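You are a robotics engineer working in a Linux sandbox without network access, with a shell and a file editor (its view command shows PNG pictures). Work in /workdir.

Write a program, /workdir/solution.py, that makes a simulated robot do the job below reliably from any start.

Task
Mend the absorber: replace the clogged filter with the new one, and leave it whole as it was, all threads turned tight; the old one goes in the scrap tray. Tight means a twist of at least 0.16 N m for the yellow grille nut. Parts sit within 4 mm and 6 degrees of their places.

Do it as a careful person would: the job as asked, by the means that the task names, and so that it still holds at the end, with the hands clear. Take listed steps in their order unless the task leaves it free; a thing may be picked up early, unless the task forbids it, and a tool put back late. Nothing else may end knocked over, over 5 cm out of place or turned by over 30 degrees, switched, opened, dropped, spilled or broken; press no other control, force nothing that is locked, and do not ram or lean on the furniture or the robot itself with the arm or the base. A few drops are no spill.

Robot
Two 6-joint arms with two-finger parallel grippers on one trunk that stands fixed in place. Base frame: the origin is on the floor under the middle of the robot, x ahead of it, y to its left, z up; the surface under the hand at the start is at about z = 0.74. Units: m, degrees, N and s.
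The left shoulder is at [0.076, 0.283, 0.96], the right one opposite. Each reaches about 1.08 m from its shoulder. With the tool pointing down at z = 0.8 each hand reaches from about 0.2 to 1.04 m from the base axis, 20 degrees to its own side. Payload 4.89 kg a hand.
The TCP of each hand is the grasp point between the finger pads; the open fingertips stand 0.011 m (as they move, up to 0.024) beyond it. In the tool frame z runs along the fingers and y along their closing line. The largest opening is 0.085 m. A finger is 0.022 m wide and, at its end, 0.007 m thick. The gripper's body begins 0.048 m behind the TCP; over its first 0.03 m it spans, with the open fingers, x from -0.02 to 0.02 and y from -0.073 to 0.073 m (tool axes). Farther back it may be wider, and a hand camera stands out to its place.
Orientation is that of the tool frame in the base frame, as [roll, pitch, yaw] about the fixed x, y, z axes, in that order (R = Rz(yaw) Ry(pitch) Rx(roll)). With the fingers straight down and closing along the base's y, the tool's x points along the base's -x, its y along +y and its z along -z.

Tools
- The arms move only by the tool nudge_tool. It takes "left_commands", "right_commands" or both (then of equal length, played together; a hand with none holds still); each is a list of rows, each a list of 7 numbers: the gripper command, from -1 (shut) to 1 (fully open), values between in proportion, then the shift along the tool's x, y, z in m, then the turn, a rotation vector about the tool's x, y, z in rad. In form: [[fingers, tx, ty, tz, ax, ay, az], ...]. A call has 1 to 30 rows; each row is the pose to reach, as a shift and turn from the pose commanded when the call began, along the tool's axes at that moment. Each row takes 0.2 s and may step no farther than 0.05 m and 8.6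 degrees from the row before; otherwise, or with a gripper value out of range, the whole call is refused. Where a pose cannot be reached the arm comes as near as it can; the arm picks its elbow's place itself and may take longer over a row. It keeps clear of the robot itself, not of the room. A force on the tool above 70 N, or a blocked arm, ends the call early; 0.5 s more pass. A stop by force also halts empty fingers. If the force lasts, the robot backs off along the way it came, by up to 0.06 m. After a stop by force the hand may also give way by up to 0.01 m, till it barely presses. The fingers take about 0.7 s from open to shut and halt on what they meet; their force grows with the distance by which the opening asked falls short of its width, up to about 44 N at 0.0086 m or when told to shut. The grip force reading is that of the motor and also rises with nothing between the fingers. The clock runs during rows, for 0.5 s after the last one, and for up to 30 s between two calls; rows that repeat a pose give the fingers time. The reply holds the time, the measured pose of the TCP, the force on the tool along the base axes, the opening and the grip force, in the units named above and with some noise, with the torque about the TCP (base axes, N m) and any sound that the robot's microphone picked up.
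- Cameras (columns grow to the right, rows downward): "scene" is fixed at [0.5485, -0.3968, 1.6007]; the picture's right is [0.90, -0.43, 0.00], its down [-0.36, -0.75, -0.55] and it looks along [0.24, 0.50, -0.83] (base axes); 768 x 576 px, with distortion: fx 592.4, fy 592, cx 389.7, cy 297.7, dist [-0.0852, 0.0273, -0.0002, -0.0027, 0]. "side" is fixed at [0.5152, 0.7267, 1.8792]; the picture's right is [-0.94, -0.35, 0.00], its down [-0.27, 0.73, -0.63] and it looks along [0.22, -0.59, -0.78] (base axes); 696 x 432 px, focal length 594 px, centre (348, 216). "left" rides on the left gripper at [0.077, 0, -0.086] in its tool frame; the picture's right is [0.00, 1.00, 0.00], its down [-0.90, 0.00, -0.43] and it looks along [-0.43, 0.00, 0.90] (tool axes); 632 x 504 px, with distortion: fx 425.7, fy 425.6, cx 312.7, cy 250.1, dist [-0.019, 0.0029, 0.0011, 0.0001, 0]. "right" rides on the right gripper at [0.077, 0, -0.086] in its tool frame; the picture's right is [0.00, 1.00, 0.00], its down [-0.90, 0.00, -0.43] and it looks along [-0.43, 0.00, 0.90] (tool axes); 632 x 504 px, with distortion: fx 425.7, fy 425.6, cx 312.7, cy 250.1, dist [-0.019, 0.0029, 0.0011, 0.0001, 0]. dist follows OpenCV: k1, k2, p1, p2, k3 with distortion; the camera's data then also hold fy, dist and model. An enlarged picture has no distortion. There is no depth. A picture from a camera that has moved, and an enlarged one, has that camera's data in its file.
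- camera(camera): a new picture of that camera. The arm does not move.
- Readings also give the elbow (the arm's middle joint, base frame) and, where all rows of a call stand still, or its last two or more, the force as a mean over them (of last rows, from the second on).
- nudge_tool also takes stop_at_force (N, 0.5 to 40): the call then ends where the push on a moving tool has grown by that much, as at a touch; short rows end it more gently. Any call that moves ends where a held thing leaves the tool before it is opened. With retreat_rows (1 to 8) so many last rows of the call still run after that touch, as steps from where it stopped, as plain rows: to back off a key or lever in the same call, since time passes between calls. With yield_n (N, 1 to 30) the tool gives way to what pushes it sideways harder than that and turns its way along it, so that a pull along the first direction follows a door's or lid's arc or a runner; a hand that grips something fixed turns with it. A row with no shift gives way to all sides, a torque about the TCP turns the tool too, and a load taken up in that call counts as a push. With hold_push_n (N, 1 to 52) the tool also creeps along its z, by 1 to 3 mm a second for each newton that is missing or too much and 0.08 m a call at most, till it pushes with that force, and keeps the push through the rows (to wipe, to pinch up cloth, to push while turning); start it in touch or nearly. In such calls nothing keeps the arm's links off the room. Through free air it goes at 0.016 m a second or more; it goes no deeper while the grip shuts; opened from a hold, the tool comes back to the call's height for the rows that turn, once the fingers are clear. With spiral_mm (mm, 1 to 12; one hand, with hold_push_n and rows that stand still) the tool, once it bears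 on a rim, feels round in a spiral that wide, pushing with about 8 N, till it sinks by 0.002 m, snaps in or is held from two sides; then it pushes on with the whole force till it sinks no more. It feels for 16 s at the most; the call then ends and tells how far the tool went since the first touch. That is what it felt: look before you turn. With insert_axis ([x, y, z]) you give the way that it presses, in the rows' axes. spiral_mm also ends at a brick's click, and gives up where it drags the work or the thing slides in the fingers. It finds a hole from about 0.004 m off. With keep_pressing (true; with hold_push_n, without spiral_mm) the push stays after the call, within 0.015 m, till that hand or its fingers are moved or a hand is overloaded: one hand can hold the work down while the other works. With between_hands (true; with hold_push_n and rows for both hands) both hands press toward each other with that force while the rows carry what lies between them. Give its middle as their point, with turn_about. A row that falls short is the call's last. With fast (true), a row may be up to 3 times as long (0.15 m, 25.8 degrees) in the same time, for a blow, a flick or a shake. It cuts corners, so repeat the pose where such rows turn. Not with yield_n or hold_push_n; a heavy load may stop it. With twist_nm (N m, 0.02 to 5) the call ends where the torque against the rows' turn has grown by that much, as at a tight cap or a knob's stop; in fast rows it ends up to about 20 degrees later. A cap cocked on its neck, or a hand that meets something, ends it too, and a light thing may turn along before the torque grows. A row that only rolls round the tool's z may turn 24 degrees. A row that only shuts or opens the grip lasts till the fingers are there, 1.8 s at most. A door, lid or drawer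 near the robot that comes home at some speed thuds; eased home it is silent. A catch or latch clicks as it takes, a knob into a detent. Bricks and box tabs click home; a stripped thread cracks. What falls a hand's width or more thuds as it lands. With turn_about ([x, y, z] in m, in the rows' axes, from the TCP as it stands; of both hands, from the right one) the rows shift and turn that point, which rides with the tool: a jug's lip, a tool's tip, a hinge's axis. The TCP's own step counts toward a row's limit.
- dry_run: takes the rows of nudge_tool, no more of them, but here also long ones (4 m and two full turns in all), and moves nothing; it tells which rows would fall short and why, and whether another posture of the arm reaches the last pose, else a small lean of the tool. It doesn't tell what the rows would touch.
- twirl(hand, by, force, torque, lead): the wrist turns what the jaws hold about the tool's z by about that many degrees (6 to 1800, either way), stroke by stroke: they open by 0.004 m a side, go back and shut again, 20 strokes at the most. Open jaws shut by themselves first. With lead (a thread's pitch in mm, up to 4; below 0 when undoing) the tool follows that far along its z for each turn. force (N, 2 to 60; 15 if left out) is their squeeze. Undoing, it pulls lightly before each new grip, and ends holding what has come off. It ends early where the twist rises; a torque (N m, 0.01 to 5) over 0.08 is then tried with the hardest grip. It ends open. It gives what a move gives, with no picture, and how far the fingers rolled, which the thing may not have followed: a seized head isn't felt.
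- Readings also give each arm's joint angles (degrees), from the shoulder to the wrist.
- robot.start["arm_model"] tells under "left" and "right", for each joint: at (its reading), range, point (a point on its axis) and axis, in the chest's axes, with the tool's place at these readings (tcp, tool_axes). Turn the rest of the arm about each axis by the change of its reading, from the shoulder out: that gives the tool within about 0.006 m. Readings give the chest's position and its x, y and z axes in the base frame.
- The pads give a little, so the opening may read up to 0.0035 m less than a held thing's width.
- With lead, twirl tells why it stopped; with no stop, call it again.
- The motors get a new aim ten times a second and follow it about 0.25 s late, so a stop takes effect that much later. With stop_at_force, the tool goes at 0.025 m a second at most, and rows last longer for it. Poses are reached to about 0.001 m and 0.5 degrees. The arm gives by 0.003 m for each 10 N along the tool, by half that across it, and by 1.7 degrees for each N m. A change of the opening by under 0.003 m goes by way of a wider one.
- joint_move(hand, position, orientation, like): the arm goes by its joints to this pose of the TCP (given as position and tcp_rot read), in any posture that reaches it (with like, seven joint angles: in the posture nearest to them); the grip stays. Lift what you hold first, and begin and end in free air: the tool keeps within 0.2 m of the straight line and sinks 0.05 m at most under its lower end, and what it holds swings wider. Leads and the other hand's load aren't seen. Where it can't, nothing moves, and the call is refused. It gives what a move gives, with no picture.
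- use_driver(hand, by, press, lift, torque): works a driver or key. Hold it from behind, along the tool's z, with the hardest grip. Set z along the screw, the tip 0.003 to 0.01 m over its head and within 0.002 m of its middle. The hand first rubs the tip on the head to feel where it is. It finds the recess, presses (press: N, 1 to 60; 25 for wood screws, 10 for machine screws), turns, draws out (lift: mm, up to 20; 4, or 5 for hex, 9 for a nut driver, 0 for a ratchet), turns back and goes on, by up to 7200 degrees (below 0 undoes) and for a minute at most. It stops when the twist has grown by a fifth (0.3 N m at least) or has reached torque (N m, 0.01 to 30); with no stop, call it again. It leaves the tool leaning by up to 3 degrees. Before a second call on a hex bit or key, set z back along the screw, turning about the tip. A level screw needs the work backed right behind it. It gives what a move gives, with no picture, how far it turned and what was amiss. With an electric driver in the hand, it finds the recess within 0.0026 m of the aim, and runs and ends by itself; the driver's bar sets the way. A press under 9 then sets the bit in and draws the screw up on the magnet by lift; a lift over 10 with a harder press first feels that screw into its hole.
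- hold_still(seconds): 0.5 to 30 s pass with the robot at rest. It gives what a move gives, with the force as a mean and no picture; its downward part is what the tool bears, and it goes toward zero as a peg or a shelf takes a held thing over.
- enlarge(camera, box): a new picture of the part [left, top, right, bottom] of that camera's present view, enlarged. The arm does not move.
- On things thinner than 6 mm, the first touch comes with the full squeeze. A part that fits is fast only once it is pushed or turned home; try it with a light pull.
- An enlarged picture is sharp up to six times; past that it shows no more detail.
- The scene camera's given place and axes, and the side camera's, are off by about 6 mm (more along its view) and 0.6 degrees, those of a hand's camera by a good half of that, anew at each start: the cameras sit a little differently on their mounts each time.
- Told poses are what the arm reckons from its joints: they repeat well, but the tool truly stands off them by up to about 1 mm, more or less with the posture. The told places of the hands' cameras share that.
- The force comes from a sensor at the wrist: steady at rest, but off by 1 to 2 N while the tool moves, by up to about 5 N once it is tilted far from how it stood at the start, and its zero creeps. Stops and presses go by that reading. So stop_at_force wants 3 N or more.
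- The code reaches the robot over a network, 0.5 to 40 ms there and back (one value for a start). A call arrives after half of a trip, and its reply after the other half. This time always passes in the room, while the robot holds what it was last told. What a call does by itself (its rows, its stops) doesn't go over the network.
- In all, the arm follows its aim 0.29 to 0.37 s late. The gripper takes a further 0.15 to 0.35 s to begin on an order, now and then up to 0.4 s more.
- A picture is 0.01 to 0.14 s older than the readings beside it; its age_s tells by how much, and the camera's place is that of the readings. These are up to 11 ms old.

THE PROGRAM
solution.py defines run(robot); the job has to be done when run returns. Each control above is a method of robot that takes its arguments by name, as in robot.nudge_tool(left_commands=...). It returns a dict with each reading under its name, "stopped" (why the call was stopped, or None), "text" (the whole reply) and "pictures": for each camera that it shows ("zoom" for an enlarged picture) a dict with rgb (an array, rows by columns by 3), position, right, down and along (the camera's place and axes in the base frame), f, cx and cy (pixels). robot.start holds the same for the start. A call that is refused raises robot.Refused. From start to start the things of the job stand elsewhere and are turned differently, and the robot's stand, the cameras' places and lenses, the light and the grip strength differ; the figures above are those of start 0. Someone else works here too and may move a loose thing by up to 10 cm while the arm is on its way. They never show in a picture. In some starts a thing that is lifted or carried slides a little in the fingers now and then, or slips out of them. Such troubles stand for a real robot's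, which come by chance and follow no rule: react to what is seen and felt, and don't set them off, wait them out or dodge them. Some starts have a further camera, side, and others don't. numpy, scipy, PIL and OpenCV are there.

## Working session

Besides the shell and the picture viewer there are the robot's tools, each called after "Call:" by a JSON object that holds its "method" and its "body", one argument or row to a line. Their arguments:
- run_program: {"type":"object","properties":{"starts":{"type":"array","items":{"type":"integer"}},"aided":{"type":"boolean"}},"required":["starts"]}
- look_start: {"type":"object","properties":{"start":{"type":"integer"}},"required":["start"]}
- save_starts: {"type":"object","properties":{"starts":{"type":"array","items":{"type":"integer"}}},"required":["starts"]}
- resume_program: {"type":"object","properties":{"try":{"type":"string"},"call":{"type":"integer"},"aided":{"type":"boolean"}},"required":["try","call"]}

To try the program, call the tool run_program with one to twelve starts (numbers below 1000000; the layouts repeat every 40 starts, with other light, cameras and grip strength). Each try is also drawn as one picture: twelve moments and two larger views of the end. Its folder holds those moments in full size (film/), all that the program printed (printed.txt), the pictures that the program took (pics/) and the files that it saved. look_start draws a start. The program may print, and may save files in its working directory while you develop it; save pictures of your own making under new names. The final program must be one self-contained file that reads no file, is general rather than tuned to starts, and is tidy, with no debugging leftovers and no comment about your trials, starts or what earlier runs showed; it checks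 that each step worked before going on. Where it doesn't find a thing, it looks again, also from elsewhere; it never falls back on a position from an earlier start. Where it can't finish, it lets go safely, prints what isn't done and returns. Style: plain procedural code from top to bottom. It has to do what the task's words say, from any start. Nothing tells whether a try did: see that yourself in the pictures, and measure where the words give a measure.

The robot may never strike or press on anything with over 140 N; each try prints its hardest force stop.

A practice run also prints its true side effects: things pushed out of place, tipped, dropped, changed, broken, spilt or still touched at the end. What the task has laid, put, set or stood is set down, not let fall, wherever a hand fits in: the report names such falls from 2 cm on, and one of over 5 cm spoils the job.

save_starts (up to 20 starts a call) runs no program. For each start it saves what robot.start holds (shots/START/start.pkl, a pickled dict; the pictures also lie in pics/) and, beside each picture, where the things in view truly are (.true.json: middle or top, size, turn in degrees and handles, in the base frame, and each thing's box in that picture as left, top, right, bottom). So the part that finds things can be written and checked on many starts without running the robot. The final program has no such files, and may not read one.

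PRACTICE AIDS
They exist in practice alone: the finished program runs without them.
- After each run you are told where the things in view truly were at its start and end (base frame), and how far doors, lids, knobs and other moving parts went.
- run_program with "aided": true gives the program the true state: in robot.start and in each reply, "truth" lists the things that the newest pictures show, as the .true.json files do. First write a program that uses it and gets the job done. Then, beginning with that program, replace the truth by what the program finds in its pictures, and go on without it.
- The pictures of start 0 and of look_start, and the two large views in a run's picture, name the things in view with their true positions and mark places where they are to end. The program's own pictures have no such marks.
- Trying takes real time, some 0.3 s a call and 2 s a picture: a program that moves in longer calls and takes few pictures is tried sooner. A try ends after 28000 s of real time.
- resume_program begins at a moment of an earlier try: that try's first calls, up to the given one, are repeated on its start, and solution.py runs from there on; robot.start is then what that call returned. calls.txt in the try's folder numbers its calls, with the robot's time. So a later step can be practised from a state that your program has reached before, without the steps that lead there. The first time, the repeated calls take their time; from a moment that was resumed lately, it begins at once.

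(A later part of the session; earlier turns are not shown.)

View /workdir/runs/033_start226/film.png

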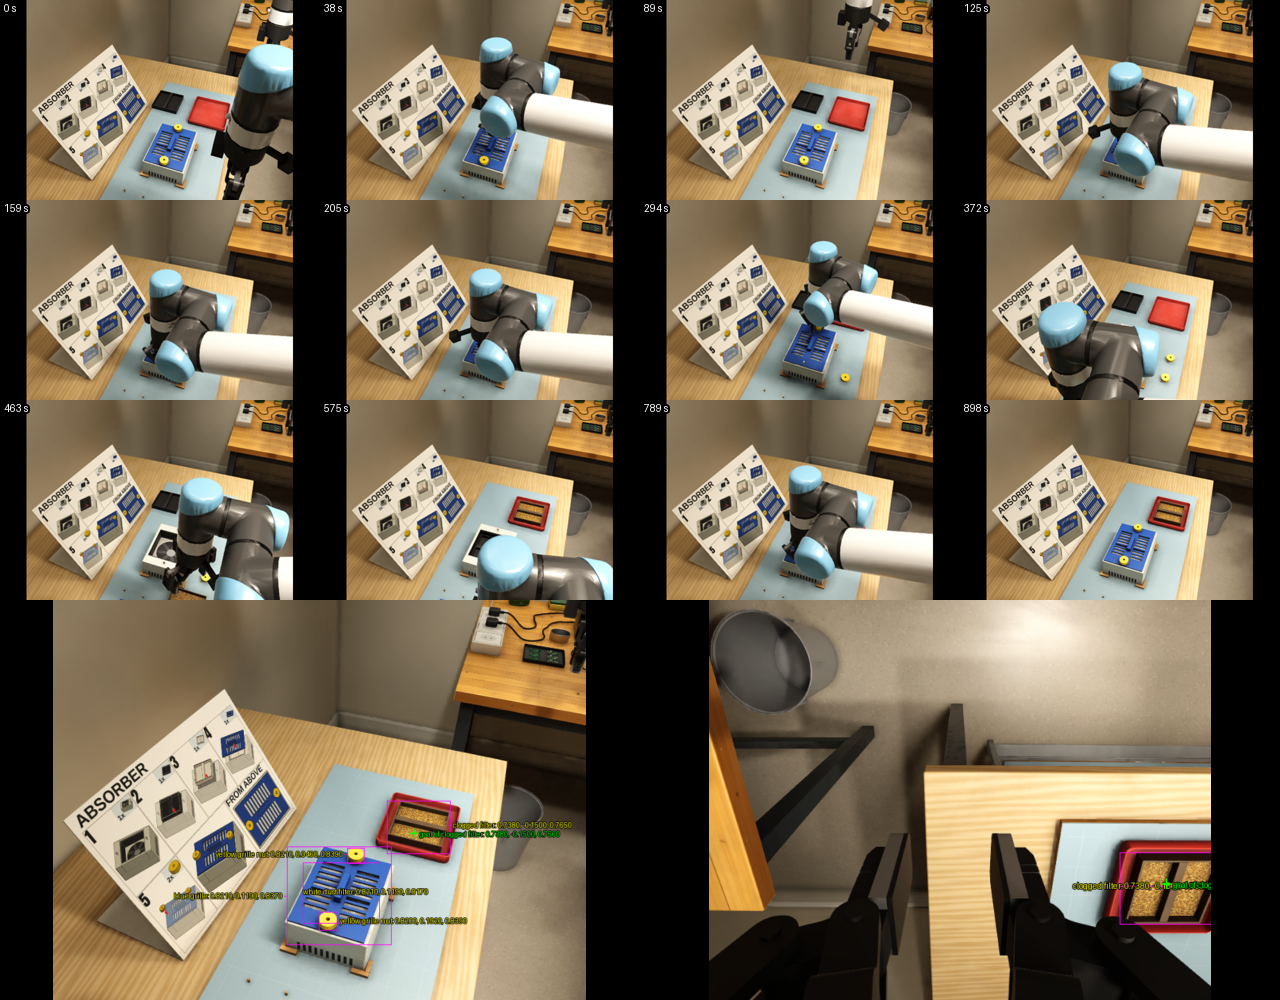

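```bash
cd /workdir; grep camera runs/033_start226/calls.txt | awk '{printf "%s@%s ",$1,$2}' | cut -d' ' -f22-45; ls runs/033_start226/pics/*.png | xargs -n1 basename | sort -n | sed -n '26,49p' | tr '\n' ' '
```

```text
165@372.1 167@375.6 169@379.1 175@391.1 180@399.9 182@403.5 184@407.0 186@412.5 192@424.2 197@437.1 204@449.5 206@463.2 208@465.9 210@491.0 212@496.4 219@509.9 224@519.6 226@521.6 229@530.5 231@534.5 233@539.1 239@550.8 248@571.9 250@575.4
197_left.png 199_left.png 201_left.png 207_left.png 213_left.png 215_left.png 217_left.png 219_left.png 226_left.png 231_left.png 239_left.png 242_left.png 244_left.png 247_left.png 249_left.png 256_left.png 262_left.png 264_left.png 267_right.png 269_right.png 271_right.png 278_right.png 287_left.png 290_left.png 
```

```bash
cd /workdir && md5sum solution.py tmp/final_033.py && wc -l solution.py && python3 -m py_compile solution.py && echo compiled && grep -nE "open\(|pickle|truth|imwrite|np\.load|np\.save|start ?[0-9]+|TODO|DEBUG|debug" solution.py | head; ls runs | tail -15
```

```text
edad0d1e50bb6fe2a8f27ebc1942a388  solution.py
edad0d1e50bb6fe2a8f27ebc1942a388  tmp/final_033.py
1489 solution.py
compiled
1378:def in_the_open(name):
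1389:        stops = ["mat", "rim", "aside"] if in_the_open(name) else ["aside", "mat", "rim"]
031_start221
031_start257
032_start221
033_start224
033_start225
033_start226
033_start227
033_start228
033_start229
033_start230
033_start231
033_start232
033_start233
033_start234
033_start235
```

```bash
cd /workdir && for d in runs/033_start*; do echo "== $d"; tail -n 6 $d/printed.txt; done
```

```text
== runs/033_start224
Starting over with the dust filter: the dust filter has slipped out of the fingers.
The filter is changed, the absorber is whole and both nuts are tight.
== runs/033_start225
The filter is changed, the absorber is whole and both nuts are tight.
== runs/033_start226
Starting over with the clogged filter: the clogged filter does not come to rest where it is set.
The filter is changed, the absorber is whole and both nuts are tight.
== runs/033_start227
The filter is changed, the absorber is whole and both nuts are tight.
== runs/033_start228
The filter is changed, the absorber is whole and both nuts are tight.
== runs/033_start229
The filter is changed, the absorber is whole and both nuts are tight.
== runs/033_start230
The filter is changed, the absorber is whole and both nuts are tight.
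== runs/033_start231
The filter is changed, the absorber is whole and both nuts are tight.
== runs/033_start232
Starting over with the dust filter: the dust filter has slipped out of the fingers.
Starting over with the new filter: the new filter has slipped out of the fingers.
The filter is changed, the absorber is whole and both nuts are tight.
== runs/033_start233
Starting over with the right nut: the right nut has slipped out of the fingers.
Starting over with the right nut: the right nut has slipped out of the fingers.
The filter is changed, the absorber is whole and both nuts are tight.
== runs/033_start234
The filter is changed, the absorber is whole and both nuts are tight.
== runs/033_start235
The filter is changed, the absorber is whole and both nuts are tight.
```

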